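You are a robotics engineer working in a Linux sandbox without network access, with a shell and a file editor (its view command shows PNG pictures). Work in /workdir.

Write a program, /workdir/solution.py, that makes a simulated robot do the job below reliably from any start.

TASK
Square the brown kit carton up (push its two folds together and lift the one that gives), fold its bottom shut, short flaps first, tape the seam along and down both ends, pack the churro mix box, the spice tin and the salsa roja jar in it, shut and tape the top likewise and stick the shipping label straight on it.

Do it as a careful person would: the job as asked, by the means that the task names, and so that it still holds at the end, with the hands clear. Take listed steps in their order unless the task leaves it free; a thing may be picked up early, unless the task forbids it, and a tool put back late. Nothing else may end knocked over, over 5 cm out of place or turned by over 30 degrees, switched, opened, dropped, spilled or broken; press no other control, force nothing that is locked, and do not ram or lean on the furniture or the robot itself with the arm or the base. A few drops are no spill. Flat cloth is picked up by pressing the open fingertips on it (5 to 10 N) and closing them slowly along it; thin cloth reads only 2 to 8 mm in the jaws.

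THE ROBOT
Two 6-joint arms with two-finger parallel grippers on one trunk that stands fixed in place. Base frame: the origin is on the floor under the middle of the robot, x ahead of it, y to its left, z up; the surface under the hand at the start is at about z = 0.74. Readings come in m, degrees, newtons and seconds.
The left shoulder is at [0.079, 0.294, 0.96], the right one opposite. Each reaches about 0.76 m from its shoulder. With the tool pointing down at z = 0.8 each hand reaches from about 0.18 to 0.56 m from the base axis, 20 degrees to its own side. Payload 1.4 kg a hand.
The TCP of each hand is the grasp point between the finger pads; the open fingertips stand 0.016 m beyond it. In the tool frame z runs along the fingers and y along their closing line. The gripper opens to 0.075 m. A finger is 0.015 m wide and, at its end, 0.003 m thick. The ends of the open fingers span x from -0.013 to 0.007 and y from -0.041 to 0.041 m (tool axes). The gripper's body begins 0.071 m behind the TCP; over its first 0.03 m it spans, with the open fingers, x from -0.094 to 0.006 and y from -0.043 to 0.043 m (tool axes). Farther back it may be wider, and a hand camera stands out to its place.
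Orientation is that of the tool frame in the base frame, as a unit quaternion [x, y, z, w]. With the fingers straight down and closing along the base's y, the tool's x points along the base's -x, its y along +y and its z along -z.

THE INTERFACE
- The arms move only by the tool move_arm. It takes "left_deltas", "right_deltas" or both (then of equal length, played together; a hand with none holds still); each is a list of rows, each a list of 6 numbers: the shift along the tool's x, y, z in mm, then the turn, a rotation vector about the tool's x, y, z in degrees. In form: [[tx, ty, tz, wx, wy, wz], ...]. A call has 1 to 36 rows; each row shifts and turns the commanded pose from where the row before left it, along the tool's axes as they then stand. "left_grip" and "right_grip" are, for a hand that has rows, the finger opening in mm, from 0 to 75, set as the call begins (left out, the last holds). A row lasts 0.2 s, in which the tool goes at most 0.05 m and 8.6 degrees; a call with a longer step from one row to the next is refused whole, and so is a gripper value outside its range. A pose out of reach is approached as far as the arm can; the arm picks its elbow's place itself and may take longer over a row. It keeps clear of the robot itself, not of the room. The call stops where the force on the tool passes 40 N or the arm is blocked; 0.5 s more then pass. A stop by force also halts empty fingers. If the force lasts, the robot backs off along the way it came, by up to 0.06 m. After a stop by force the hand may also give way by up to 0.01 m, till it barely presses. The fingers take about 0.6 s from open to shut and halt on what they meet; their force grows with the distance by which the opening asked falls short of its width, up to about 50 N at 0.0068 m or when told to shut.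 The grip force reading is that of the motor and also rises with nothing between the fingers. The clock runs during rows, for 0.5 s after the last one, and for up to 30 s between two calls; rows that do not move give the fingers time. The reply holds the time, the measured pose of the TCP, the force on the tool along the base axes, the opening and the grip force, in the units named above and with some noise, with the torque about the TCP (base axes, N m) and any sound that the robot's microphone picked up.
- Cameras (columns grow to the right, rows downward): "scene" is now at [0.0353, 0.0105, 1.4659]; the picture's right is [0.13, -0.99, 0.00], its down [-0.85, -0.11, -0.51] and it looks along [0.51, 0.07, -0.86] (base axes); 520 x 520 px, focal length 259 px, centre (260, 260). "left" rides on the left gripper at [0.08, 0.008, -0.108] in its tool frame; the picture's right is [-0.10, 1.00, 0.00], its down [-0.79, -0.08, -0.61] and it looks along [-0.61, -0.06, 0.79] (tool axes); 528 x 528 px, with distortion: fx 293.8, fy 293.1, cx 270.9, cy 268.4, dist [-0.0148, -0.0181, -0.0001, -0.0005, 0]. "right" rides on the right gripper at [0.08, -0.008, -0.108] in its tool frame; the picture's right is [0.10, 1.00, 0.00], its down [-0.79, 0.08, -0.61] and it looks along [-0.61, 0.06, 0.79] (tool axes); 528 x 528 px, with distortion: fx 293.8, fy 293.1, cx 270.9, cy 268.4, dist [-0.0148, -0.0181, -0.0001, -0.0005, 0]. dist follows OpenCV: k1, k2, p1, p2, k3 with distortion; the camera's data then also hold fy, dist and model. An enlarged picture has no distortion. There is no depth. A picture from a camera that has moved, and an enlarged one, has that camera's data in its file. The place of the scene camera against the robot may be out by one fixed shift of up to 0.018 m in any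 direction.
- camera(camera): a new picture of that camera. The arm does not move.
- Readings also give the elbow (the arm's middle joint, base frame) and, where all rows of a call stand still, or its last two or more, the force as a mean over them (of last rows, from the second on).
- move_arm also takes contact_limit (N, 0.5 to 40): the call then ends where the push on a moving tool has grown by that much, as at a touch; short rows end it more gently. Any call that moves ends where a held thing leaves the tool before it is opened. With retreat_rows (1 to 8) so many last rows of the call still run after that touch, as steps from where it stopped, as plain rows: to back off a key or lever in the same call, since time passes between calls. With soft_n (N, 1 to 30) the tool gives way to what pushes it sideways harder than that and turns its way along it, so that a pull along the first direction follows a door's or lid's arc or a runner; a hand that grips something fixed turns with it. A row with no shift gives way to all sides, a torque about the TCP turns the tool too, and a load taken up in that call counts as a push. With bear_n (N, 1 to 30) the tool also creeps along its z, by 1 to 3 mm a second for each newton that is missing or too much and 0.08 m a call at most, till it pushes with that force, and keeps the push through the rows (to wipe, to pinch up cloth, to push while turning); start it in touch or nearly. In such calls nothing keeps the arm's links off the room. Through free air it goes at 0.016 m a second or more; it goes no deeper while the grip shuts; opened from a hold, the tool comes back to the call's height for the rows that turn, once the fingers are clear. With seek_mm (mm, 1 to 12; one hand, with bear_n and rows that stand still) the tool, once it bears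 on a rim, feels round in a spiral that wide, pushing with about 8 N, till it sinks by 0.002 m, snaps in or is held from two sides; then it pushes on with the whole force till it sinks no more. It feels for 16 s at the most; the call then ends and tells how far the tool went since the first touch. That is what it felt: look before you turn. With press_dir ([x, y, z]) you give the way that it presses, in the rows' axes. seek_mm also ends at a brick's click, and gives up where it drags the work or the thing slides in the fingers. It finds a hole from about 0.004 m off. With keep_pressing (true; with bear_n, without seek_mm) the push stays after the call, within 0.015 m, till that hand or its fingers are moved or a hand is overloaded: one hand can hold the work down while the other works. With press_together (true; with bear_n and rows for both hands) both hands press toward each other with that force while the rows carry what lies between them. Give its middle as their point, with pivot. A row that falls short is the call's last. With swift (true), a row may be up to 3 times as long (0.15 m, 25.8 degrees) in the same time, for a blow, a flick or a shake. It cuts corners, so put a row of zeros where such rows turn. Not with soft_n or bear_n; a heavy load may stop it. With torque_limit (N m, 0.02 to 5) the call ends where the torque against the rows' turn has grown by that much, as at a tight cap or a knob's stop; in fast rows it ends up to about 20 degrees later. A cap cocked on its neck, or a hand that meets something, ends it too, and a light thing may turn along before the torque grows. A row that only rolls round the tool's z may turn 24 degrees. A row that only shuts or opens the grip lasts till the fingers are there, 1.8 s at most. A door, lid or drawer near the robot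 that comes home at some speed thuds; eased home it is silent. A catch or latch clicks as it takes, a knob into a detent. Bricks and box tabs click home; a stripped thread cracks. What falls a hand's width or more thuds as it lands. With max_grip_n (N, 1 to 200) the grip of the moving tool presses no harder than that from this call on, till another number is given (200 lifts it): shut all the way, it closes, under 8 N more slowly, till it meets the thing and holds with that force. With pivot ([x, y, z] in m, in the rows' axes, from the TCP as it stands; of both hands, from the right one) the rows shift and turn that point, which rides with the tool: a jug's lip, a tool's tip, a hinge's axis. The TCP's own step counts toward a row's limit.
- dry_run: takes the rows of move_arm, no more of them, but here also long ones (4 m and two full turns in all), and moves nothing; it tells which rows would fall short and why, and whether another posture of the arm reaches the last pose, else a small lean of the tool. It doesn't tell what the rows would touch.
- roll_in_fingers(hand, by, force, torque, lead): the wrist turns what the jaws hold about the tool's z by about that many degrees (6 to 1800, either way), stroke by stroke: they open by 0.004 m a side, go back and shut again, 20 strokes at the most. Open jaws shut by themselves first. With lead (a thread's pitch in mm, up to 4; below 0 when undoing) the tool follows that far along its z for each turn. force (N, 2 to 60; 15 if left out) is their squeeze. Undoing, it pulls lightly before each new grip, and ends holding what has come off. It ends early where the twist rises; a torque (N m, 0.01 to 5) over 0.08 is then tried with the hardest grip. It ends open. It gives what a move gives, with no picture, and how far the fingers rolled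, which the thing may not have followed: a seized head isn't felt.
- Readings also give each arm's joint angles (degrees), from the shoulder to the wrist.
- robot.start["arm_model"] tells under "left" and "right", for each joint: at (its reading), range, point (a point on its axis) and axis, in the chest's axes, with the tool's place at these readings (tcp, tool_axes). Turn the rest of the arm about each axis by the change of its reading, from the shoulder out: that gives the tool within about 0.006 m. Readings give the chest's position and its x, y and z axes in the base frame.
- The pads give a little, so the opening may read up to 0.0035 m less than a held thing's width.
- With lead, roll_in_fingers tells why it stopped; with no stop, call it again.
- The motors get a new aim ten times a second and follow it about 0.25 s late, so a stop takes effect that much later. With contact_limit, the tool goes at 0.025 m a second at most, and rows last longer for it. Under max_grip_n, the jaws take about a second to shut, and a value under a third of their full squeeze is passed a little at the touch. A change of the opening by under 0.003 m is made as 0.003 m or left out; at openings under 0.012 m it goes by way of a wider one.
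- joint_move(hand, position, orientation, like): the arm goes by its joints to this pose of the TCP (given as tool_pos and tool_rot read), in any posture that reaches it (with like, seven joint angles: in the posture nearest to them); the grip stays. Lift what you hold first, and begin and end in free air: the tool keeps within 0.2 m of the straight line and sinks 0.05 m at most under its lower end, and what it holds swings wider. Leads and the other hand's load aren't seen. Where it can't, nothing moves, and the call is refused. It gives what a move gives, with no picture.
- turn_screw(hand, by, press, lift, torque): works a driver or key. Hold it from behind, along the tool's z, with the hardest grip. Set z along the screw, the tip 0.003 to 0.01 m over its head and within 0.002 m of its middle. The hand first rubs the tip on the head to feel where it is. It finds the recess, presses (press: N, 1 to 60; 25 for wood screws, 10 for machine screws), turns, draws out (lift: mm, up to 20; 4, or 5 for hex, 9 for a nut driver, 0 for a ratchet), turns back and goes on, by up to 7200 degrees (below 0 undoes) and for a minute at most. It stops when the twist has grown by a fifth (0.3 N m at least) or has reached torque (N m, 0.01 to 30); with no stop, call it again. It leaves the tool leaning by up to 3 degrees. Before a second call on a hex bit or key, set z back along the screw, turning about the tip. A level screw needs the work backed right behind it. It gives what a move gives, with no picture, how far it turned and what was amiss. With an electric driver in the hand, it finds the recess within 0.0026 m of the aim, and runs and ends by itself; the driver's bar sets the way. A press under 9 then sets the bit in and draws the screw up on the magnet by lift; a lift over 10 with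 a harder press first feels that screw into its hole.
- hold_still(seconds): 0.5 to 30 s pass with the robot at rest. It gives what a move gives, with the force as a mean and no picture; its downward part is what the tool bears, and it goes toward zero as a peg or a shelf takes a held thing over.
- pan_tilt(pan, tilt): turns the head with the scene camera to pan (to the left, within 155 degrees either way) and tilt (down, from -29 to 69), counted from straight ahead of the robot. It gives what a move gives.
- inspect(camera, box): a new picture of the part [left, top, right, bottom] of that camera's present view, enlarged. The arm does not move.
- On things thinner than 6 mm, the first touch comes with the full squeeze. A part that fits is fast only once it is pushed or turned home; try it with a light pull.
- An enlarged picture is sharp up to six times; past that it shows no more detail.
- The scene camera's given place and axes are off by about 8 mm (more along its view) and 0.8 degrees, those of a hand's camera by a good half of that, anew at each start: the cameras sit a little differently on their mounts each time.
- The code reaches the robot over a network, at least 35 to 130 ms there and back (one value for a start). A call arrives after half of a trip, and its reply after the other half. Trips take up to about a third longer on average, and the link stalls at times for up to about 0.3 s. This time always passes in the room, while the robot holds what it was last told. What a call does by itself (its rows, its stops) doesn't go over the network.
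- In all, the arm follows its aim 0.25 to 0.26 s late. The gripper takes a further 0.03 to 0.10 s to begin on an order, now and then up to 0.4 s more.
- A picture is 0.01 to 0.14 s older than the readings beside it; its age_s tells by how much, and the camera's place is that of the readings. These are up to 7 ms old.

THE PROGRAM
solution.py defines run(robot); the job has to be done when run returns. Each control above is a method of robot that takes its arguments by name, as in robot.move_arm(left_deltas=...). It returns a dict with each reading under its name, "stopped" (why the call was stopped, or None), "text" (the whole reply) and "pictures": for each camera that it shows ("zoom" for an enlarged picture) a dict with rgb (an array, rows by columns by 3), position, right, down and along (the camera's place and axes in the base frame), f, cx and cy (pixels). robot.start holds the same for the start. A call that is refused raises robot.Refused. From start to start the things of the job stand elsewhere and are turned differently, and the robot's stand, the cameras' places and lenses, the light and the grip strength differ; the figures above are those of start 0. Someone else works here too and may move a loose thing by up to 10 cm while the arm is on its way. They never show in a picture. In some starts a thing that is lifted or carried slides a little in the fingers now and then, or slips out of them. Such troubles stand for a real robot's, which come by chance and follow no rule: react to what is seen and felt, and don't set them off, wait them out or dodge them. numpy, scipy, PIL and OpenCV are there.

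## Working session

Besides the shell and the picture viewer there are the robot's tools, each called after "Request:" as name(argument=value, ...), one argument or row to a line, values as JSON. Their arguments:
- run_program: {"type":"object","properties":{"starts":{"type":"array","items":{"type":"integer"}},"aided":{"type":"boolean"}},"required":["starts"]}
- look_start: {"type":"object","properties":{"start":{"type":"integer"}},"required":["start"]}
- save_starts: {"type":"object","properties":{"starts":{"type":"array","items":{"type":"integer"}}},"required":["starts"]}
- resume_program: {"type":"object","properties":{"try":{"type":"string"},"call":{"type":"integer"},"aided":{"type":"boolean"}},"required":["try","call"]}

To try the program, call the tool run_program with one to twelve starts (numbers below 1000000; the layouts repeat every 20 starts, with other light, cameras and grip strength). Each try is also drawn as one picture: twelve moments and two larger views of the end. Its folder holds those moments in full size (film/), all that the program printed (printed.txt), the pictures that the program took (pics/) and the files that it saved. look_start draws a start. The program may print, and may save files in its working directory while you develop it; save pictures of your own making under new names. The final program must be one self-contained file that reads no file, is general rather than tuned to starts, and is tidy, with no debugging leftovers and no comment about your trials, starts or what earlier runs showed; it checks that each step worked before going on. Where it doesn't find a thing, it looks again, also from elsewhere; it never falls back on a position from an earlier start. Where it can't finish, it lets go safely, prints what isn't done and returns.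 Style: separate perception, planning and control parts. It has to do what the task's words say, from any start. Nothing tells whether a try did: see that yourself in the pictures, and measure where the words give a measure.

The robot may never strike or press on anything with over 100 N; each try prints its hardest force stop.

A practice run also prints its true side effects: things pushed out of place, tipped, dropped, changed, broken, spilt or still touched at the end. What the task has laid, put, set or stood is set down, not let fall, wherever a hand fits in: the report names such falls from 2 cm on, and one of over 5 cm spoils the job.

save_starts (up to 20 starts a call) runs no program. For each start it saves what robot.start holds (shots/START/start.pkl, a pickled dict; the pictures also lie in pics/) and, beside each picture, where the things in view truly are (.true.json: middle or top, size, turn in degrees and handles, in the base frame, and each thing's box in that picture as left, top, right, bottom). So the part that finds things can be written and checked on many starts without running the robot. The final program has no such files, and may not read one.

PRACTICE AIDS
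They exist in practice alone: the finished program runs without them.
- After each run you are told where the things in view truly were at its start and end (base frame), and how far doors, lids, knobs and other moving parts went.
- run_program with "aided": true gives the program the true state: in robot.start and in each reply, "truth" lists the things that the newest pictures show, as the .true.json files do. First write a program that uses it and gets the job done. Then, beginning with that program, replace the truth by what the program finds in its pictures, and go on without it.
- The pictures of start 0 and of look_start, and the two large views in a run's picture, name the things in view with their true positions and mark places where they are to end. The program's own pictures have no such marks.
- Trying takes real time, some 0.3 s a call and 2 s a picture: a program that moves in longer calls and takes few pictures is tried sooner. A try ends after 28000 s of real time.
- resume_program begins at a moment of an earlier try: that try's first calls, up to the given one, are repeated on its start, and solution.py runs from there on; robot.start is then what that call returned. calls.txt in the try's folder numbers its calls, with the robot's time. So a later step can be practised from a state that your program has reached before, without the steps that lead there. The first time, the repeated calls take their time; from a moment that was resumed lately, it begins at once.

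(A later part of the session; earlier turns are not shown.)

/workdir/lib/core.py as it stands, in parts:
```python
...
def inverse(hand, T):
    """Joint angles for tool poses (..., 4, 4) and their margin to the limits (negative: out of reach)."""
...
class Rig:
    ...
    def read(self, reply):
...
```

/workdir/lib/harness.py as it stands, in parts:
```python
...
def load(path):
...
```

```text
truly, at the end (base frame, m): brown kit carton middle [0.522, -0.142, 0.792], turned -89.0 degrees; shipping label middle [0.406, -0.146, 0.845], turned -180.0 degrees; red tape gun middle [0.484, -0.447, 0.769], turned 21.0 degrees; folded teal t-shirt middle [0.476, 0.738, 0.791], turned -90.0 degrees; folded teal t-shirt middle [0.478, 0.745, 0.771], turned -89.0 degrees; brown kit carton right wall middle [0.447, -0.257, 0.792], turned to 88.2 degrees (shut 90.0, open 0.0); brown kit carton right top flap middle [0.445, -0.219, 0.839], turned to 90.0 degrees (shut 90.0, open 0.0); folded teal t-shirt middle [0.466, 0.739, 0.75], turned -91.0 degrees
truly, parts that move: brown kit carton left bottom flap turns from 90 (shut) to 0 (open) degrees: 0 at the start, -1.4 to 150.9 on the way, 89.7 at the end; brown kit carton front bottom flap turns from 90 (shut) to 0 (open) degrees: 0 at the start, -1.4 to 90.4 on the way, 90 at the end; brown kit carton left wall turns from 90 (shut) to 0 (open) degrees: 2 at the start, 2 to 135 on the way, 88.2 at the end; brown kit carton back bottom flap turns from 90 (shut) to 0 (open) degrees: 0 at the start, -10.8 to 90.4 on the way, 90 at the end; brown kit carton back wall turns from 90 (shut) to 0 (open) degrees: 178 at the start, 45 to 178 on the way, 91.8 at the end; brown kit carton left top flap turns from 90 (shut) to 0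 (open) degrees: 0 at the start, -1.1 to 153.6 on the way, 92.1 at the end; brown kit carton front top flap turns from 90 (shut) to 0 (open) degrees: 0 at the start, -11.1 to 90.4 on the way, 90.3 at the end; brown kit carton back top flap turns from 90 (shut) to 0 (open) degrees: 0 at the start, -1.5 to 90.4 on the way, 90.3 at the end

start 31: the program ran to its end; ended at 423 s after 275 calls; force stops 0; side effects: tk carton back bottom is still touched; tk gun is still touched; picture: runs/059_start31/film.png
truly, at the start (base frame, m): churro mix box middle [0.493, 0.223, 0.759], turned -29.0 degrees; brown kit carton inside top [0.474, -0.186, 0.818], turned -106.0 degrees; spice tin middle [0.515, 0.047, 0.756], turned -58.0 degrees; salsa roja jar middle [0.389, -0.048, 0.76], turned -86.0 degrees; shipping label middle [0.648, 0.03, 0.815], turned -74.0 degrees; brown kit carton front bottom flap middle [0.432, -0.174, 0.742], turned to 0.0 degrees (shut 90.0, open 0.0); brown kit carton back bottom flap middle [0.391, -0.318, 0.751], turned to 0.0 degrees (shut 90.0, open 0.0); brown kit carton left bottom flap middle [0.445, -0.141, 0.748], turned to 0.0 degrees (shut 90.0, open 0.0); brown kit carton back wall middle [0.477, -0.342, 0.751], turned to 178.0 degrees (shut 90.0, open 0.0); brown kit carton left wall middle [0.527, -0.164, 0.748], turned to 2.0 degrees (shut 90.0, open 0.0); brown kit carton front top flap middle [0.603, -0.221, 0.742], turned to 0.0 degrees (shut 90.0, open 0.0); brown kit carton back top flap middle [0.563, -0.366, 0.751], turned to 0.0 degrees (shut 90.0, open 0.0); brown kit carton left top flap middle [0.608, -0.186, 0.748], turned to 0.0 degrees (shut 90.0, open 0.0); label feeder middle [0.673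, 0.038, 0.777], turned -74.0 degrees
truly, at the end (base frame, m): brown kit carton middle [0.384, -0.147, 0.866], turned -90.0 degrees; churro mix box middle [0.493, 0.223, 0.759], turned -29.0 degrees; brown kit carton inside top [0.461, -0.147, 0.911], turned -90.0 degrees; spice tin middle [0.643, 0.234, 0.756], turned -58.0 degrees; salsa roja jar middle [0.365, 0.252, 0.76], turned 7.0 degrees; shipping label middle [0.648, 0.03, 0.815], turned -74.0 degrees; brown kit carton left bottom flap middle [0.459, -0.076, 0.914], turned to 89.4 degrees (shut 90.0, open 0.0); red tape gun middle [0.43, -0.319, 1.07], turned 122.0 degrees; brown kit carton front bottom flap middle [0.421, -0.147, 0.926], turned to 77.3 degrees (shut 90.0, open 0.0); brown kit carton back bottom flap middle [0.505, -0.153, 0.936], turned to 59.6 degrees (shut 90.0, open 0.0); brown kit carton left wall middle [0.461, -0.038, 0.866], turned to 87.5 degrees (shut 90.0, open 0.0); brown kit carton back wall middle [0.538, -0.153, 0.866], turned to 92.5 degrees (shut 90.0, open 0.0); brown kit carton right bottom flap middle [0.462, -0.224, 0.912], turned to 91.4 degrees (shut 90.0, open 0.0); brown kit carton right wall middle [0.461, -0.262, 0.866], turned to 87.5 degrees (shut 90.0, open 0.0); brown kit carton front top flap middle [0.385, -0.147, 0.778], turned to 0.8 degrees (shut 90.0, open 0.0); brown kit carton right top flap middle [0.461, -0.262, 0.782], turned to 0.0 degrees (shut 90.0, open 0.0)
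truly, parts that move: brown kit carton front bottom flap turns from 90 (shut) to 0 (open) degrees: 0 at the start, -1.8 to 90.3 on the way, 77.3 at the end; brown kit carton back bottom flap turns from 90 (shut) to 0 (open) degrees: 0 at the start, -11.1 to 90.3 on the way, 59.6 at the end; brown kit carton left bottom flap turns from 90 (shut) to 0 (open) degrees: 0 at the start, -1.9 to 147.9 on the way, 89.4 at the end; brown kit carton back wall turns from 90 (shut) to 0 (open) degrees: 178 at the start, 45 to 178 on the way, 92.5 at the end; brown kit carton left wall turns from 90 (shut) to 0 (open) degrees: 2 at the start, 2 to 135 on the way, 87.5 at the end; brown kit carton front top flap turns from 90 (shut) to 0 (open) degrees: 0 at the start, 0 to 13.6 on the way, 0.8 at the end; brown kit carton back top flap turns from 90 (shut) to 0 (open) degrees: 0 at the start, -3 to 2.3 on the way, -1.1 at the end; brown kit carton left top flap turns from 90 (shut) to 0 (open) degrees: 0 at the start, 0 to 6.4 on the way, 1 at the end
```

```bash
cd /workdir; for s in 5 6 8 9 10 13 14 16 20 23 27 31; do echo "== $s"; grep -E "FAIL|DONE (3|8|9|10)|!stopped|Error" runs/059_start$s/log.txt | cut -c1-170; done
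```

```text
== 5
  !stopped move_arm stopped in row 6 (left hand): the held thing left the tool; the commanded pose is now the measured one
[55 103s] FAIL clear/carry/put/travel stopped in row 6 (left hand): the held thing left the tool; the commanded pose is now the measured one
  !stopped move_arm stopped in row 1 (right hand): the held thing left the tool; the commanded pose is now the measured one
[114 199s] FAIL move_gun/carry/put/travel stopped in row 1 (right hand): the held thing left the tool; the commanded pose is now the measured one
[256 419s] DONE 3 shutting and taping its bottom
  !stopped move_arm stopped in row 4 (left hand): the held thing left the tool; the commanded pose is now the measured one
[316 519s] FAIL _run_code/whole/pack/travel stopped in row 4 (left hand): the held thing left the tool; the commanded pose is now the measured one
  !stopped move_arm stopped in row 6 (right hand): the held thing left the tool; the commanded pose is now the measured one
[430 686s] FAIL seal/tape/come/travel stopped in row 6 (right hand): the held thing left the tool; the commanded pose is now the measured one
[541 850s] DONE 8 shutting and taping its top
[601 918s] DONE 9 sticking the label on
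[625 948s] FAIL return_gun/carry/take/find the tape gun is not to be seen
[649 980s] FAIL return_gun/carry/take/find the tape gun is not to be seen
[673 1012s] FAIL return_gun/carry/take/find the tape gun is not to be seen
[697 1043s] FAIL return_gun/carry/take/find the tape gun is not to be seen
[720 1074s] FAIL return_gun/carry/take/find the tape gun is not to be seen
== 6
  !stopped move_arm stopped in row 3 (right hand): the held thing left the tool; the commanded pose is now the measured one
[198 321s] FAIL move_gun/carry/take/stroke stopped in row 3 (right hand): the held thing left the tool; the commanded pose is now the measured one
[248 381s] FAIL seal/stage_gun/move_gun/carry the tape gun could not be picked up
[260 395s] FAIL stage_gun/move_gun/carry/plan_transfer no way to carry the tape gun
[262 398s] FAIL stage_gun/move_gun/carry/plan_transfer no way to carry the tape gun
[263 399s] FAIL whole/return_gun/carry/plan_transfer no way to carry the tape gun
== 8
[108 201s] FAIL seal/fold_short_flaps/crease/expect_carton the carton is not where it was
[120 221s] FAIL whole/seal/fold_short_flaps/crease the carton went askew under a short flap
[236 396s] DONE 3 shutting and taping its bottom
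[442 728s] DONE 8 shutting and taping its top
[500 794s] DONE 9 sticking the label on
[513 809s] DONE 10 putting the tape gun back
== 9
[108 212s] FAIL whole/seal/fold_short_flaps/overbend_short_flaps the short flaps do not give
[208 372s] DONE 3 shutting and taping its bottom
[408 709s] DONE 8 shutting and taping its top
[459 766s] DONE 9 sticking the label on
[460 766s] DONE 10 putting the tape gun back
== 10
[159 292s] FAIL whole/seal/shut_long_flaps/fold a long flap does not give
  !stopped move_arm stopped in row 22 (right hand): the arm was blocked; the commanded pose is now the measured one
[212 367s] FAIL seal/tape/come/travel stopped in row 22 (right hand): the arm was blocked; the commanded pose is now the measured one
  !stopped move_arm stopped in row 22 (right hand): the arm was blocked; the commanded pose is now the measured one
[267 446s] FAIL seal/tape/come/travel stopped in row 22 (right hand): the arm was blocked; the commanded pose is now the measured one
  !stopped move_arm stopped in row 1 (right hand): the arm was blocked; the commanded pose is now the measured one
[369 596s] DONE 3 shutting and taping its bottom
[488 813s] FAIL whole/seal/shut_long_flaps/expect_carton the carton is not where it was
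[534 868s] FAIL _run_code/whole/seal/shut_long_flaps the long flaps do not lie flat
  !stopped move_arm stopped in row 2 (right hand): the arm was blocked; the commanded pose is now the measured one
[632 1000s] FAIL lay/roll/wrapd/bear the roller has run off the carton
[649 1034s] FAIL seal/shift/turn/planned no way to turn the carton
== 13
[151 278s] FAIL whole/seal/shut_long_flaps/fold the fingers have slipped off a long flap
[245 420s] DONE 3 shutting and taping its bottom
[346 614s] FAIL whole/seal/fold_short_flaps/overbend_short_flaps the short flaps do not give
[459 787s] DONE 8 shutting and taping its top
[513 850s] FAIL _run_module_as_main/_run_code/whole/stick_label the label is not to be seen on the carton
[520 856s] FAIL _run_module_as_main/_run_code/whole/stick_label the label is not to be seen on the carton
[527 862s] FAIL _run_module_as_main/_run_code/whole/stick_label the label is not to be seen on the carton
[534 868s] FAIL _run_module_as_main/_run_code/whole/stick_label the label is not to be seen on the carton
== 14
[225 389s] DONE 3 shutting and taping its bottom
[327 582s] FAIL whole/seal/fold_short_flaps/overbend_short_flaps the short flaps do not give
[342 606s] FAIL whole/seal/fold_short_flaps/overbend_short_flaps the short flaps do not give
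[448 767s] DONE 8 shutting and taping its top
[508 835s] DONE 9 sticking the label on
[521 851s] DONE 10 putting the tape gun back
== 16
[212 369s] DONE 3 shutting and taping its bottom
[405 690s] DONE 8 shutting and taping its top
[459 749s] DONE 9 sticking the label on
[472 765s] DONE 10 putting the tape gun back
== 20
[7 10s] FAIL _run_code/whole/survey/travel the right hand does not arrive
[60 120s] FAIL _run_code/whole/square_up/square the carton does not stay square
[214 366s] DONE 3 shutting and taping its bottom
[289 499s] FAIL pack/pick_for_packing/carry/plan_transfer no way to carry the salsa roja jar
[291 503s] FAIL pack/pick_for_packing/carry/plan_transfer no way to carry the salsa roja jar
[293 507s] FAIL pack/pick_for_packing/carry/plan_transfer no way to carry the salsa roja jar
[295 511s] FAIL pack/pick_for_packing/carry/plan_transfer no way to carry the salsa roja jar
== 23
[72 141s] FAIL _run_module_as_main/_run_code/whole/square_up the flat carton does not come to its place
[94 183s] FAIL _run_module_as_main/_run_code/whole/square_up the flat carton does not come to its place
[116 225s] FAIL _run_module_as_main/_run_code/whole/square_up the flat carton does not come to its place
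[138 267s] FAIL _run_module_as_main/_run_code/whole/square_up the flat carton does not come to its place
== 27
[206 361s] DONE 3 shutting and taping its bottom
[408 708s] DONE 8 shutting and taping its top
[461 766s] DONE 9 sticking the label on
[474 782s] DONE 10 putting the tape gun back
== 31
[161 286s] FAIL whole/seal/shut_long_flaps/fold the fingers have slipped off a long flap
  !stopped move_arm stopped in row 2 (left hand): the held thing left the tool; the commanded pose is now the measured one
[163 289s] FAIL let_go/back_off/relax/stroke stopped in row 2 (left hand): the held thing left the tool; the commanded pose is now the measured one
[195 330s] FAIL whole/seal/shut_long_flaps/fold the fingers have slipped off a long flap
  !stopped move_arm stopped in row 20 (right hand): the arm was blocked; the commanded pose is now the measured one
[261 417s] FAIL seal/tape/come/travel stopped in row 20 (right hand): the arm was blocked; the commanded pose is now the measured one
  !stopped move_arm stopped in row 2 (right hand): the arm was blocked; the commanded pose is now the measured one
  !stopped move_arm stopped in row 2 (right hand): the arm was blocked; the commanded pose is now the measured one
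  !stopped move_arm stopped in row 1 (right hand): the arm was blocked; the commanded pose is now the measured one
[266 422s] FAIL let_go/back_off/relax/stroke stopped in row 1 (right hand): the arm was blocked; the commanded pose is now the measured one
```

```bash
cd /workdir && python - <<'E'
import re
for s in (10,31):
    t=open(f'runs/059_start{s}/stops.txt').read()
    for blk in re.split(r'\n(?=\d+ move_arm)',t):
        head,*rest=blk.split('\n')
        print(s,head[:30],'rows',head.count('], [')+1)
        for l in rest:
            if re.match(r'\s*(stopped|right.*(pos|force|joint|elbow)|left.*(pos|joint|elbow)|heard)',l): print('   ',l[:130])
E
cat src/75_roller.py
```

```text
10 212 move_arm {'right_deltas':  rows 22
    left_tool_pos: [0.4439, -0.0881, 0.9496]
    left_joint angles: [40.4, 39.5, 0.0, 64.1, 41.5, 65.8, -31.5]
    left_elbow: [0.203, 0.178, 1.1641]
    right_tool_pos: [0.4474, -0.3133, 1.1527]
    right_contact_force: [-1.3, -0.5, -1.4]
    right_grasp_force: 52.9
    right_joint angles: [-5.7, -28.1, 0.0, 132.0, -14.8, 83.7, 9.8]
    right_elbow: [-0.0441, -0.29, 1.1928]
    right joints allow a turn about the tool's z of: [100.0, -120.0]
    stopped in row 22 (right hand): the arm was blocked; the commanded pose is now the measured one
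10 267 move_arm {'right_deltas':  rows 22
    left_tool_pos: [0.4406, -0.093, 0.9511]
    left_joint angles: [41.0, 39.9, 0.0, 63.2, 42.2, 65.5, -32.6]
    left_elbow: [0.2031, 0.1761, 1.163]
    right_tool_pos: [0.4358, -0.317, 1.1502]
    right_contact_force: [0.6, 0.3, -1.9]
    right_grasp_force: 52.9
    right_joint angles: [-4.9, -31.2, 0.0, 134.1, -13.8, 87.1, 9.5]
    right_elbow: [-0.0559, -0.2899, 1.1861]
    right joints allow a turn about the tool's z of: [100.0, -120.0]
    stopped in row 22 (right hand): the arm was blocked; the commanded pose is now the measured one
10 323 move_arm {'right_deltas':  rows 1
    left_tool_pos: [0.4367, -0.0983, 0.9462]
    left_joint angles: [41.6, 42.0, 0.0, 60.2, 44.9, 65.1, -33.9]
    left_elbow: [0.2069, 0.1689, 1.1561]
    right_tool_pos: [0.4265, -0.3274, 1.1469]
    right_contact_force: [0.1, -0.4, -0.8]
    right_grasp_force: 52.8
    right_joint angles: [-5.9, -34.0, 0.0, 139.8, -20.6, 88.9, 9.6]
    right_elbow: [-0.0671, -0.2868, 1.179]
    right joints allow a turn about the tool's z of: [100.0, -120.0]
    heard: rip
    stopped in row 1 (right hand): the arm was blocked; the commanded pose is now the measured one
10 581 move_arm {'right_deltas':  rows 2
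    left_tool_pos: [0.4579, -0.0831, 0.8708]
    left_joint angles: [34.9, 54.6, 0.0, 55.5, 49.4, 46.5, -63.9]
    left_elbow: [0.2529, 0.1651, 1.1131]
    right_tool_pos: [0.4386, -0.3015, 1.0671]
    right_contact_force: [-0.1, -1.3, -0.9]
    right_grasp_force: 53.4
    right_joint angles: [3.5, -25.1, 0.0, 153.9, -43.1, 101.0, 9.3]
    right_elbow: [-0.032, -0.3059, 1.1988]
    right joints allow a turn about the tool's z of: [100.0, -120.0]
    heard: rip
    stopped in row 2 (right hand): the arm was blocked; the commanded pose is now the measured one
31 163 move_arm {'left_deltas': [ rows 3
    left_tool_pos: [0.3562, -0.069, 0.9596]
    left_joint angles: [45.4, 32.8, 0.0, 68.8, 56.2, 64.7, -35.9]
    left_elbow: [0.174, 0.1841, 1.182]
    right_tool_pos: [0.4733, -0.1799, 0.9771]
    right_contact_force: [0.7, -0.4, 0.4]
    right_grasp_force: 40.0
    right_joint angles: [6.5, 11.0, 0.0, 101.7, 30.3, 71.4, 28.3]
    right_elbow: [0.13, -0.292, 1.219]
    left joints allow a turn about the tool's z of: [80.0, -160.0]
    right joints allow a turn about the tool's z of: [90.0, -150.0]
    stopped in row 2 (left hand): the held thing left the tool; the commanded pose is now the measured one
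31 261 move_arm {'right_deltas':  rows 20
    left_tool_pos: [0.4521, -0.0794, 0.9476]
    left_joint angles: [39.1, 40.9, 0.0, 61.7, 43.8, 66.0, -30.9]
    left_elbow: [0.2099, 0.178, 1.1589]
    right_tool_pos: [0.4152, -0.3122, 1.1589]
    right_contact_force: [-0.5, -0.8, -1.4]
    right_grasp_force: 51.6
    right_joint angles: [-3.6, -36.8, 0.0, 136.1, -12.0, 88.9, 9.4]
    right_elbow: [-0.0781, -0.2911, 1.171]
    right joints allow a turn about the tool's z of: [100.0, -120.0]
    stopped in row 20 (right hand): the arm was blocked; the commanded pose is now the measured one
31 264 move_arm {'left_deltas': [ rows 3
    left_tool_pos: [0.4562, -0.0849, 0.9572]
    left_joint angles: [39.2, 40.4, 0.0, 61.4, 42.3, 65.5, -31.1]
    left_elbow: [0.2079, 0.1789, 1.1608]
    right_tool_pos: [0.4153, -0.3108, 1.1599]
    right_contact_force: [-0.6, -0.1, -2.2]
    right_grasp_force: 51.8
    right_joint angles: [-3.5, -36.8, 0.0, 136.0, -12.0, 88.8, 9.5]
    right_elbow: [-0.078, -0.292, 1.1709]
    left joints allow a turn about the tool's z of: [80.0, -150.0]
    right joints allow a turn about the tool's z of: [100.0, -120.0]
    stopped in row 2 (right hand): the arm was blocked; the commanded pose is now the measured one
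31 265 move_arm {'left_deltas': [ rows 3
    left_tool_pos: [0.4607, -0.0842, 0.9617]
    left_joint angles: [39.0, 40.3, 0.0, 61.0, 42.1, 66.2, -31.3]
    left_elbow: [0.2079, 0.18, 1.161]
    right_tool_pos: [0.4143, -0.3115, 1.1618]
    right_contact_force: [-1.4, 0.1, -0.6]
    right_grasp_force: 51.9
    right_joint angles: [-3.6, -37.1, 0.0, 136.1, -12.3, 88.8, 9.8]
    right_elbow: [-0.0789, -0.291, 1.1709]
    left joints allow a turn about the tool's z of: [80.0, -150.0]
    right joints allow a turn about the tool's z of: [100.0, -120.0]
    stopped in row 2 (right hand): the arm was blocked; the commanded pose is now the measured one
31 266 move_arm {'left_deltas': [ rows 1
    left_tool_pos: [0.4615, -0.0838, 0.9622]
    left_joint angles: [39.0, 40.2, 0.0, 61.0, 41.9, 66.3, -31.4]
    left_elbow: [0.2081, 0.18, 1.1621]
    right_tool_pos: [0.4147, -0.3096, 1.163]
    right_contact_force: [-1.7, -1.6, -0.7]
    right_grasp_force: 52.4
    right_joint angles: [-3.2, -37.0, 0.0, 136.0, -12.4, 89.0, 9.8]
    right_elbow: [-0.0789, -0.2919, 1.171]
    left joints allow a turn about the tool's z of: [80.0, -150.0]
    right joints allow a turn about the tool's z of: [100.0, -120.0]
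    stopped in row 1 (right hand): the arm was blocked; the commanded pose is now the measured one


# ======================================================================================
# Control: the tape gun's roller
# ======================================================================================

FEELING = 2.5  # a touch too light for tape to stick


class Roller:
    """Guides the roller along the tape's way.

    Sight and touch tell how far it is off its reckoned place: by one shift in the room and one that turns with the gun.
    """

    def __init__(self, rig, carton):
        self.rig, self.carton = rig, carton
        self.errors, self.doubt = np.zeros(6), np.diag([.007, .007, .007, .009, .006, .004]) ** 2
        self.aside, self.drag, self.left_lag = 0., 0., None
        self.follow()

    def gun(self):
        return self.rig.tool(RIGHT) @ self.rig.loads[RIGHT].T

    def error(self, gun):
        return self.errors[:3] + gun[:3, :3] @ self.errors[3:]

    def learn(self, direction, value, noise):
        """Takes in the error that was measured along a direction, and tells by how much that was a surprise."""
        row = np.r_[direction, direction @ self.gun()[:3, :3]]
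        gain, surprise = self.doubt @ row / (row @ self.doubt @ row + noise ** 2), value - row @ self.errors
        self.errors, self.doubt = self.errors + gain * surprise, self.doubt - np.outer(gain, row @ self.doubt)
        return surprise

    def follow(self):
        """While the left hand holds the carton, it feels how that sways or slides."""
        lag = None if self.rig.idle(LEFT) else self.rig.lag(LEFT) * [1, 1, 0]
        if lag is not None and self.left_lag is not None:
            self.carton = self.carton.but(place=self.carton.place + self.left_lag - lag)
        self.left_lag = lag

    def sight(self):
        """Measures the gun with the scene camera, unless its hub is hidden."""
        view = self.rig.view("scene", apply(self.gun(), HUB) + .06 * CORNERS, bare=[RIGHT])
        values, directions, fit = find_hub(view, self.gun())
        if fit > SURE:
            for direction, value in zip(directions, values):
                self.learn(direction, value, .005)

    def aim(self, along, elevation, off=0., force=0., drag=0.):
        gun, push = on_seam(self.carton, along, elevation, off)
        held = self.rig.loads[RIGHT].T
        return Aim(shifted(gun, self.aside * gun[:3, 2] - self.error(gun)) @ inv(held),
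                   force * push + drag * np.cross(push, gun[:3, 2]), apply(held, ROLLER))

    def come(self, along, elevation):
        self.rig.travel({RIGHT: self.aim(along, elevation, .035).T})
        self.sight()
        self.glide((along, elevation, .01))

    def glide(self, *steps):
        """Takes the roller through places (along, elevation, off) without pressing."""
        self.rig.stroke({RIGHT: [self.aim(*step) for step in steps]})
        self.follow()

    def bear(self, along, elevation, force=LAYING, rolling=False):
        """Presses at a place, or rolls to it; tells how much deeper than expected the roller went."""
        rig = self.rig
        rig.stroke({RIGHT: [self.aim(along, elevation, 0, force, rolling * self.drag)]}, speed=.1)
        self.follow()
        gun, push = on_seam(self.carton, along, elevation)
        error = (apply(gun, ROLLER) - apply(self.gun(), ROLLER)) @ push
        if rolling and error - self.error(gun) @ push < -.015:
            raise Failure("the roller has run off the carton")
        self.doubt[:3, :3] += .003 ** 2 * np.outer(push, push)
        self.drag = rolling * np.clip(rig.exerted(RIGHT) @ np.cross(push, gun[:3, 2]), -1.5, 2.5)
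        return -self.learn(push, error, .001)

    def feel(self, along, elevation):
        """Feels for the carton and stays just off it."""
        for _ in range(4):
            deeper = self.bear(along, elevation, FEELING)
            self.glide((along, elevation, .002))
            if deeper < .008:
                return
        raise Failure("the roller does not meet the carton")

    def land(self, along, elevation):
        """Comes down on the carton from close by, since a press from afar makes the roller swerve."""
        self.feel(along, elevation)
        self.bear(along, elevation)

    def roll(self, places, taped):
        """Rolls from the first place through the others. Where no tape is heard to run on bare card, it tries again to either side."""
        for start, end in zip(places, places[1:]):
            for swerve in (0, .013, -.026, None):
                self.bear(*end, LAYING + .5 * bool(swerve), rolling=True)
                if taped or self.rig.heard("rip"):
                    break
                if swerve is None:
                    raise Failure("the tape does not take")
                self.glide((*end, .01))
                self.aside += swerve
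                self.glide((*start, .01))
                self.land(*start)
```

```bash
cd /workdir && cat src/10_arm.py | sed -n 1,140p; ls runs/059_start31/stop_* runs/059_start10/stop_*
```

```text
# ======================================================================================
# The arms: kinematics and shape
# ======================================================================================

HANDS = LEFT, RIGHT = "left", "right"
SIDE = {LEFT: 1, RIGHT: -1}
OTHER = {LEFT: RIGHT, RIGHT: LEFT}
LIMITS = np.array([[-148, 173], [-88, 118], [2, 175], [-88, 88], [2, 178], [-118, 118.]])
STIFFNESS = np.array([80, 80, 80, 10, 10, 10.])  # of the joints, N m / rad
UPPER_ARM, FOREARM, FOREARM_RISE, WRIST, HAND, HAND_OFFSET = .264, .245, .06, .074, .1663, .044
OPEN = .075


def chain(hand, q):
    """Tool pose, joint places and joint axes for joint angles of shape (..., 6)."""
    s = SIDE[hand]
    q1, q2, q3, q4, q5, q6 = np.moveaxis(np.radians(q), -1, 0)[..., None]
    out = np.cos(q1) * X - s * np.sin(q1) * Y
    across = np.cos(q1) * Y + s * np.sin(q1) * X
    base = np.array([.06, .3 * s, .96]) + 0 * out
    shoulder = base + .02 * out
    elbow = shoulder + UPPER_ARM * (np.sin(q2) * out + np.cos(q2) * Z)
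    c, d = np.sin(q2 + q3), -np.cos(q2 + q3)
    cuff = elbow + FOREARM * (c * out - d * Z) + FOREARM_RISE * (d * out + c * Z)
    c, d = np.sin(q2 + q3 + q4), -np.cos(q2 + q3 + q4)
    ahead, under = c * out - d * Z, -d * out - c * Z
    wrist = cuff + WRIST * ahead
    z = ahead * np.sin(q5) - s * across * np.cos(q5)
    x = under * np.cos(q6) - s * np.cross(z, under) * np.sin(q6)
    T = np.zeros(out.shape[:-1] + (4, 4))
    T[..., :3, :] = np.stack([x, np.cross(z, x), z, wrist + HAND * z + HAND_OFFSET * x], -1)
    T[..., 3, 3] = 1
    places = np.stack([base, shoulder, elbow, cuff, wrist, wrist], -2)
    axes = np.stack([-s * Z + 0 * out, across, across, across, -s * under, -s * z], -2)
    return T, places, axes


def forward(hand, q):
    return chain(hand, q)[0]


def inverse(hand, T):
    """Joint angles for tool poses (..., 4, 4) and their margin to the limits (negative: out of reach)."""
    s = SIDE[hand]
    T = np.asarray(T)
    x, z = T[..., :3, 0], T[..., :3, 2]
    w = T[..., :3, 3] - HAND * z - HAND_OFFSET * x - [.06, .3 * s, .96]
    out = unit(w * [1, 1, 0])
    across = np.cross(Z, out)
    pitch = np.arctan2(-z[..., 2], (z * out).sum(-1))
    pitch = np.where(pitch < -1.75, pitch + 2 * np.pi, pitch)
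    r = (w * out).sum(-1) - .02 - WRIST * np.cos(pitch)
    h = w[..., 2] + WRIST * np.sin(pitch)
    a, b, d = UPPER_ARM, np.hypot(FOREARM, FOREARM_RISE), np.hypot(r, h)
    bend = np.arccos(np.clip((d * d - a * a - b * b) / (2 * a * b), -1, 1))
    q2 = np.arctan2(r, h) - np.arctan2(b * np.sin(bend), a + b * np.cos(bend))
    q3 = bend + np.arctan2(FOREARM_RISE, FOREARM)
    under = -np.sin(pitch)[..., None] * out - np.cos(pitch)[..., None] * Z
    q = np.degrees(np.stack([
        -s * np.arctan2(out[..., 1], out[..., 0]), q2, q3, pitch - q2 - q3 + np.pi / 2,
        np.pi / 2 + s * np.arcsin(np.clip((z * across).sum(-1), -1, 1)),
        -s * np.arctan2((x * np.cross(z, under)).sum(-1), (x * under).sum(-1))], -1))
    margin = np.minimum(q - LIMITS[:, 0], LIMITS[:, 1] - q).min(-1)
    return q, np.minimum(margin, np.degrees(bend) - 12 - 1000 * np.maximum(d - a - b, 0))


def reaching(hand, T):
    """The joint angles for a pose that is in reach or nearly so."""
    q = np.clip(inverse(hand, T)[0], *LIMITS.T)
    if (np.array(gap(forward(hand, q), T)) > [.025, 12]).any():
        raise Failure(f"a pose is out of the {hand} arm's reach")
    return q


def raised(hand, T, height):
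    """The pose lifted by the height, or by as much of it as the arm can."""
    poses = np.array([shifted(T, up * Z) for up in np.linspace(height, 0, 5)])
    return poses[np.minimum(inverse(hand, poses)[1], 0).argmax()]


def jacobian(hand, q, local):
    """How a point of the tool moves with the joints (..., 3, 6), per radian."""
    T, places, axes = chain(hand, q)
    return np.swapaxes(np.cross(axes, apply_all(T, local)[..., None, :] - places), -1, -2)


def give(hand, q, local, force):
    """The angles by which the soft joints yield when a point of the tool exerts a force."""
    return np.degrees((jacobian(hand, q, local) * np.asarray(force)[..., None]).sum(-2) / STIFFNESS)


def straining(hand, q, local, force):
    """The give for as much of a force as the arm can exert without counting as blocked, and that share of the force."""
    yielding = give(hand, q, local, force)
    A, B = forward(hand, q), forward(hand, q + yielding)
    distance = np.linalg.norm(A[..., :3, 3] - B[..., :3, 3], axis=-1)
    angle = np.degrees(np.arccos(np.clip(((A * B)[..., :3, :3].sum((-1, -2)) - 1) / 2, -1, 1)))
    excess = np.max([distance / .135, angle / 24, (distance - .0027 * np.linalg.norm(force, axis=-1)) / .07], 0)
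    share = 1 / np.maximum(excess, 1)
    return share[..., None] * yielding, share


def compliance(hand, q, local):
    """How far a point of the tool gives way to a force (3 x 3, m / N)."""
    J = jacobian(hand, q, local)
    return J / STIFFNESS @ J.T


def fingertip(width=0., finger=0):
    """The end of one finger (1 or -1), or the middle between both (0), in the tool frame."""
    return np.array([-.002, finger * (width / 2 + .0015), .016])


def finger_edges(width):
    """Points along the edges of both fingers, in the tool frame."""
    return np.array([(x, f * (width / 2 + y), .016 - back) for back in np.arange(0, .066, .002) for f in (-1, 1)
                     for x in (.005, -.008 - 1.3 * back) for y in (0, .003 + .3 * back)])


def hand_balls(width):
    """The hand as balls (x, y, z, radius) in the tool frame."""
    slices = [(.013, .003, (.002, -.005)), (.002, .005, (0, -.01, -.021)),
              (-.012, .007, (-.002, -.014, -.026, -.037)), (-.028, .0105, (-.005, -.022, -.039, -.055)),
              (-.048, .015, (-.01, -.033, -.056, -.079))]
    balls = [(x, f * (width / 2 + r - .001), z, r) for z, r, xs in slices for x in xs for f in (-1, 1)]
    balls += [(x, y, -.085, .021) for x in (-.075, -.044, -.013) for y in (-.024, .024)]
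    balls += [(x, 0, -.064, .016) for x in (-.078, -.044, -.01)] + [(-.044, 0, z, .035) for z in (-.12, -.145, -.17)]
    return np.array(balls + [(.08, 0, -.115, .019)] + [(x, 0, -.12, .011) for x in (.01, .031, .052)])


def arm_balls(hand, q, tool_balls):
    """Middles (..., n, 3) and radii (n) of the balls of an arm and of what rides on its tool."""
    T, places, axes = chain(hand, q)
    riding = np.einsum("...ij,nj->...ni", T[..., :3, :3], tool_balls[:, :3]) + T[..., None, :3, 3]
    links = [(1, t) for t in (0, .25, .5, .75)] + [(2, t) for t in (0, .2, .4, .6, .8)] + [(3, 0), (3, .5)]
    fixed = np.stack([places[..., k, :] * (1 - t) + places[..., k + 1, :] * t for k, t in links], -2)
    motor = np.stack([places[..., 4, :] + SIDE[hand] * out * axes[..., 4, :] for out in (.04, .072)], -2)
    return np.concatenate([riding, fixed, motor], -2), np.r_[tool_balls[:, 3], [.05] * 9, .042, .04, .038, .038]
runs/059_start10/stop_212.pkl
runs/059_start10/stop_267.pkl
runs/059_start31/stop_261.pkl
runs/059_start31/stop_266.pkl
runs/059_start31/stop_269.pkl
runs/059_start31/stop_272.pkl
```

```bash
cd /workdir && cat > /tmp/b1.py <<'E'
import sys,pickle,re,glob; sys.path.insert(0,'lib')
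from harness import *
for f in sorted(glob.glob('runs/059_start31/stop_*')+glob.glob('runs/059_start10/stop_*')):
    before,commands,reply=pickle.load(open(f,'rb'))
    print(f,reply['stopped'][:40],len(commands['right']))
    for T in commands['right'][-4:]:
        print('  cmd',inverse(RIGHT,T)[0],T[:3,3])
    print('  got',np.delete(reply['right_joint angles'],2),reply['right_tool_pos'],reply['right_moment'])
E
python /tmp/b1.py
```

```text
runs/059_start10/stop_212.pkl stopped in row 22 (right hand): the arm  22
  cmd [ -7.074 -24.708 114.866 -10.11   83.874  14.224] [ 0.457 -0.321  1.258]
  cmd [ -5.82  -28.944 118.108 -14.056  83.512   9.206] [ 0.439 -0.313  1.274]
  cmd [ -5.82  -29.405 124.038 -19.539  83.512   9.206] [ 0.442 -0.313  1.249]
  cmd [ -5.82  -29.858 129.976 -25.022  83.512   9.206] [ 0.443 -0.313  1.224]
  got [ -5.7 -28.1 132.  -14.8  83.7   9.8] [0.4474, -0.3133, 1.1527] [0.16, 0.27, 0.06]
runs/059_start10/stop_267.pkl stopped in row 22 (right hand): the arm  22
  cmd [ -5.838 -27.209 116.565  -9.407  87.586  13.823] [ 0.447 -0.322  1.257]
  cmd [ -4.541 -31.69  120.091 -13.388  87.398   8.8  ] [ 0.427 -0.315  1.271]
  cmd [ -4.541 -32.247 126.051 -18.806  87.398   8.8  ] [ 0.43  -0.315  1.247]
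  cmd [ -4.541 -32.797 132.019 -24.223  87.398   8.8  ] [ 0.431 -0.315  1.222]
  got [ -4.9 -31.2 134.1 -13.8  87.1   9.5] [0.4358, -0.317, 1.1502] [0.19, 0.06, 0.01]
runs/059_start31/stop_261.pkl stopped in row 20 (right hand): the arm  20
  cmd [ -7.178 -23.977 121.293  -9.555  89.702  23.762] [ 0.464 -0.332  1.199]
  cmd [ -5.756 -28.878 125.641 -14.033  89.66   18.706] [ 0.446 -0.324  1.211]
  cmd [ -4.335 -33.779 129.993 -18.487  89.574  13.635] [ 0.427 -0.316  1.222]
  cmd [ -2.913 -38.679 134.348 -22.908  89.443   8.557] [ 0.407 -0.309  1.231]
  got [ -3.6 -36.8 136.1 -12.   88.9   9.4] [0.4152, -0.3122, 1.1589] [0.18, 0.22, 0.0]
runs/059_start31/stop_266.pkl stopped in row 1 (right hand): the arm w 1
  cmd [ -3.673 -37.823 134.516 -17.709  88.808   9.398] [ 0.412 -0.312  1.203]
  got [ -3.2 -37.  136.  -12.4  89.    9.8] [0.4147, -0.3096, 1.163] [0.26, 0.2, 0.09]
runs/059_start31/stop_269.pkl stopped in row 1 (right hand): the arm w 2
  cmd [ -3.583 -37.476 135.316 -14.757  88.796   9.501] [ 0.414 -0.311  1.181]
  cmd [ -3.673 -37.823 134.516 -17.709  88.808   9.398] [ 0.412 -0.312  1.203]
  got [ -3.2 -37.  136.  -12.4  89.    9.8] [0.4147, -0.3096, 1.163] [0.26, 0.2, 0.09]
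runs/059_start31/stop_272.pkl stopped in row 1 (right hand): the arm w 2
  cmd [ -3.674 -37.481 135.343 -14.692  88.813   9.38 ] [ 0.414 -0.312  1.181]
  cmd [ -3.673 -37.823 134.516 -17.709  88.808   9.398] [ 0.412 -0.312  1.203]
  got [ -3.2 -37.  136.  -12.4  89.    9.8] [0.4147, -0.3096, 1.163] [0.26, 0.2, 0.09]
```

```bash
cd /workdir && grep -n "WEIGHTS" src/*.py | head -3; for s in 5 8 9 13 14 16 20 27 10 31; do echo == $s; grep -E "come/(travel|glide)|come/travel/restate" runs/059_start$s/trace.txt | cut -c1-90 | head -3; done; ./tt 059 31 255 272 | cut -c1-170
```

```text
src/52_handling.py:10:WEIGHTS = {BOX: 1.4, TIN: .7, JAR: 1.4, GUN: 4.5, LABEL: 0}
src/70_bench.py:164:                rig.loads[hand] = Load(name, inv(rig.tool(hand)) @ self.poses[name], WEIGHTS[name], ROLL * (name == GUN))
src/80_job.py:29:        return CARTON_WEIGHT + sum(WEIGHTS[name] for name in self.packed)
== 5
215 349s tape/come/travel L lag[5 -5 -6] F[1 -2 16] w55 R lag[2 -1 1] F[1 -0 -2] w22 | [38
217 350s come/glide/stroke L lag[5 -5 -6] F[1 -1 17] w55 R lag[-1 -1 4] F[0 0 -3] w22 | [3
430 686s tape/come/travel R lag[0 0 0] F[0 -1 0] w0 | [547 -134 792] -88 90 c87 [78 91 77 
== 8
193 327s tape/come/travel L lag[6 -3 -4] F[2 -1 17] w52 R lag[2 2 4] F[0 0 -7] w22 | [363 
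195 327s come/glide/stroke L lag[6 -3 -4] F[2 -2 17] w52 R lag[1 1 6] F[1 -1 -3] w22 | [36
399 658s tape/come/travel L lag[-2 -3 -6] F[2 0 18] w54 R lag[1 2 4] F[1 2 -3] w22 | [520 
== 9
167 301s tape/come/travel L lag[7 -6 -5] F[2 -1 16] w56 R lag[1 3 5] F[1 -1 -5] w22 | [370
169 302s come/glide/stroke L lag[7 -6 -5] F[2 -2 16] w56 R lag[0 3 4] F[0 1 -2] w22 | [370
364 637s tape/come/travel L lag[0 -4 -7] F[2 -1 17] w53 R lag[2 4 6] F[0 3 -2] w22 | [526 
== 13
199 346s tape/come/travel L lag[6 -4 -2] F[3 -1 18] w53 R lag[2 -1 -0] F[1 2 -2] w22 | [39
201 348s come/glide/stroke L lag[6 -4 -2] F[2 -1 19] w53 R lag[0 -0 2] F[0 0 -1] w22 | [39
415 713s tape/come/travel L lag[-2 -4 -3] F[1 -1 18] w54 R lag[2 1 1] F[0 3 -2] w22 | [516
== 14
179 317s tape/come/travel L lag[7 -4 -4] F[2 -2 17] w55 R lag[-0 1 2] F[1 1 -0] w22 | [361
181 318s come/glide/stroke L lag[7 -4 -4] F[3 -1 17] w55 R lag[-1 0 2] F[0 0 -1] w22 | [36
406 695s tape/come/travel L lag[-2 -4 -7] F[1 -0 18] w55 R lag[0 1 4] F[1 3 -2] w22 | [527
== 16
171 298s tape/come/travel L lag[8 -6 -1] F[1 -1 18] w58 R lag[-2 1 2] F[2 4 -1] w22 | [379
173 299s come/glide/stroke L lag[8 -6 -1] F[2 -1 16] w58 R lag[-2 2 4] F[0 -1 -3] w22 | [3
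364 618s tape/come/travel L lag[-1 -4 -4] F[-0 -1 18] w55 R lag[1 2 5] F[0 4 -1] w22 | [53
== 20
171 292s tape/come/travel L lag[4 -3 -1] F[2 -1 17] w55 R lag[-0 1 3] F[1 2 -1] w22 | [352
173 293s come/glide/stroke L lag[4 -3 -1] F[1 -1 18] w55 R lag[-1 1 2] F[-0 1 -2] w22 | [3
== 27
161 292s tape/come/travel L lag[5 -6 -2] F[1 -1 18] w59 R lag[2 0 4] F[1 1 -1] w22 | [363 
163 293s come/glide/stroke L lag[5 -6 -2] F[1 -1 18] w59 R lag[1 2 4] F[-0 -3 -7] w22 | [3
362 635s tape/come/travel L lag[-2 -4 -3] F[1 0 19] w54 R lag[1 -1 2] F[0 5 -2] w22 | [524
== 10
214 367s tape/come/travel R lag[0 0 0] F[0 -1 -1] w22 | [383 -148 866] -88 90 c88 [86 93 8
269 446s tape/come/travel R lag[0 0 0] F[-0 1 -2] w22 | [380 -154 866] -91 90 c88 [85 93 8
321 522s tape/come/travel L lag[3 -2 -4] F[0 -1 17] w48 R lag[1 0 2] F[1 5 -2] w22 | [371 
== 31
263 417s tape/come/travel R lag[0 0 0] F[1 -0 -1] w22 | [384 -146 866] -90 90 c87 [82 91 7
257 take_gun/take/travel L lag[5 -3 -4] F[2 -1 17] w52 R lag[1 4 4] F[-0 -0 -1] w75 | [378 -135 866] -90 90 c87 [90 91 90 90]  
258 take_gun/take L lag[5 -3 -4] F[1 -1 17] w52 R lag[0 -0 4] F[1 2 1] w75 | [378 -135 866] -90 90 c87 [90 91 90 90]  
259 take_gun/take/grip L lag[5 -3 -4] F[1 -0 17] w52 R lag[-1 -1 1] F[-0 -3 1] w22 | [378 -135 866] -90 90 c87 [90 91 90 90]  
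260 take_gun/take L lag[5 -3 -4] F[1 -0 18] w52 R lag[-3 1 -5] F[-1 -1 -6] w22 | [378 -135 866] -90 90 c87 [90 91 90 90]  
263 tape/come/travel R lag[0 0 0] F[1 -0 -1] w22 | [384 -146 866] -90 90 c87 [82 91 77 90]  ROW 20 (right hand): the arm was blocked
269 back_off/relax L lag[0 0 0] F[-0 0 0] w52 R lag[0 0 0] F[2 -2 -1] w22 | [384 -147 866] -90 90 c88 [77 91 60 89]  ROW 1 (right hand): the arm was blocked
272 back_off/relax L lag[0 0 0] F[-0 0 0] w52 R lag[0 0 0] F[2 -2 -1] w22 | [384 -147 866] -90 90 c88 [77 91 60 89]  ROW 1 (right hand): the arm was blocked
```

```bash
cd /workdir && ls runs/059_start31/ | head -100 | tr '\n' ' '; python - <<'E'
import pickle
b,c,r=pickle.load(open('runs/059_start31/stop_261.pkl','rb'))
print(r['text'][:2500])
E
```

```text
calls.txt ck_0.pkl ck_1.pkl ck_2.pkl film film.png log.txt pics printed.txt solution.py stop_261.pkl stop_266.pkl stop_269.pkl stop_272.pkl stops.txt trace.txt view_004.pkl view_005.pkl view_006.pkl view_008.pkl view_009.pkl view_011.pkl view_012.pkl view_014.pkl view_015.pkl view_017.pkl view_018.pkl view_020.pkl view_021.pkl view_024.pkl view_033.pkl view_035.pkl view_044.pkl view_047.pkl view_050.pkl view_053.pkl view_056.pkl view_059.pkl view_067.pkl view_071.pkl view_077.pkl view_081.pkl view_090.pkl view_093.pkl view_099.pkl view_103.pkl view_110.pkl view_112.pkl view_119.pkl view_122.pkl view_131.pkl view_135.pkl view_141.pkl view_144.pkl view_170.pkl view_173.pkl view_179.pkl view_182.pkl view_204.pkl view_207.pkl view_213.pkl view_216.pkl view_247.pkl view_250.pkl view_252.pkl view_254.pkl view_255.pkl view_256.pkl view_262.pkl view_263.pkl view_267.pkl view_268.pkl view_269.pkl view_270.pkl view_271.pkl view_272.pkl view_273.pkl view_274.pkl view_275.pkl clock: 417.1
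left_tool_pos: [0.4521, -0.0794, 0.9476]
left_tool_rot: [0.587, 0.732, -0.219, 0.267]
left_contact_force: [-0.2, -0.8, 1.2]
left_moment: [-0.08, -0.07, -0.06]
left_gripper_width: 0.0523
left_grasp_force: 0.4
left_joint angles: [39.1, 40.9, 0.0, 61.7, 43.8, 66.0, -30.9]
left_elbow: [0.2099, 0.178, 1.1589]
right_tool_pos: [0.4152, -0.3122, 1.1589]
right_tool_rot: [0.071, 0.687, 0.043, 0.722]
right_contact_force: [-0.5, -0.8, -1.4]
right_moment: [0.18, 0.22, 0.0]
right_gripper_width: 0.0218
right_grasp_force: 51.6
right_joint angles: [-3.6, -36.8, 0.0, 136.1, -12.0, 88.9, 9.4]
right_elbow: [-0.0781, -0.2911, 1.171]
right joints allow a turn about the tool's z of: [100.0, -120.0]
chest position: [0.0001, -0.0001, 0.9601]
chest axes: [[1.0, 0.0, 0.0], [0.0, 1.0, 0.0], [0.0, 0.0, 1.0]]
head pan, tilt: [-15.1, 56.9]
stops so far: 1
stopped in row 20 (right hand): the arm was blocked; the commanded pose is now the measured one
```

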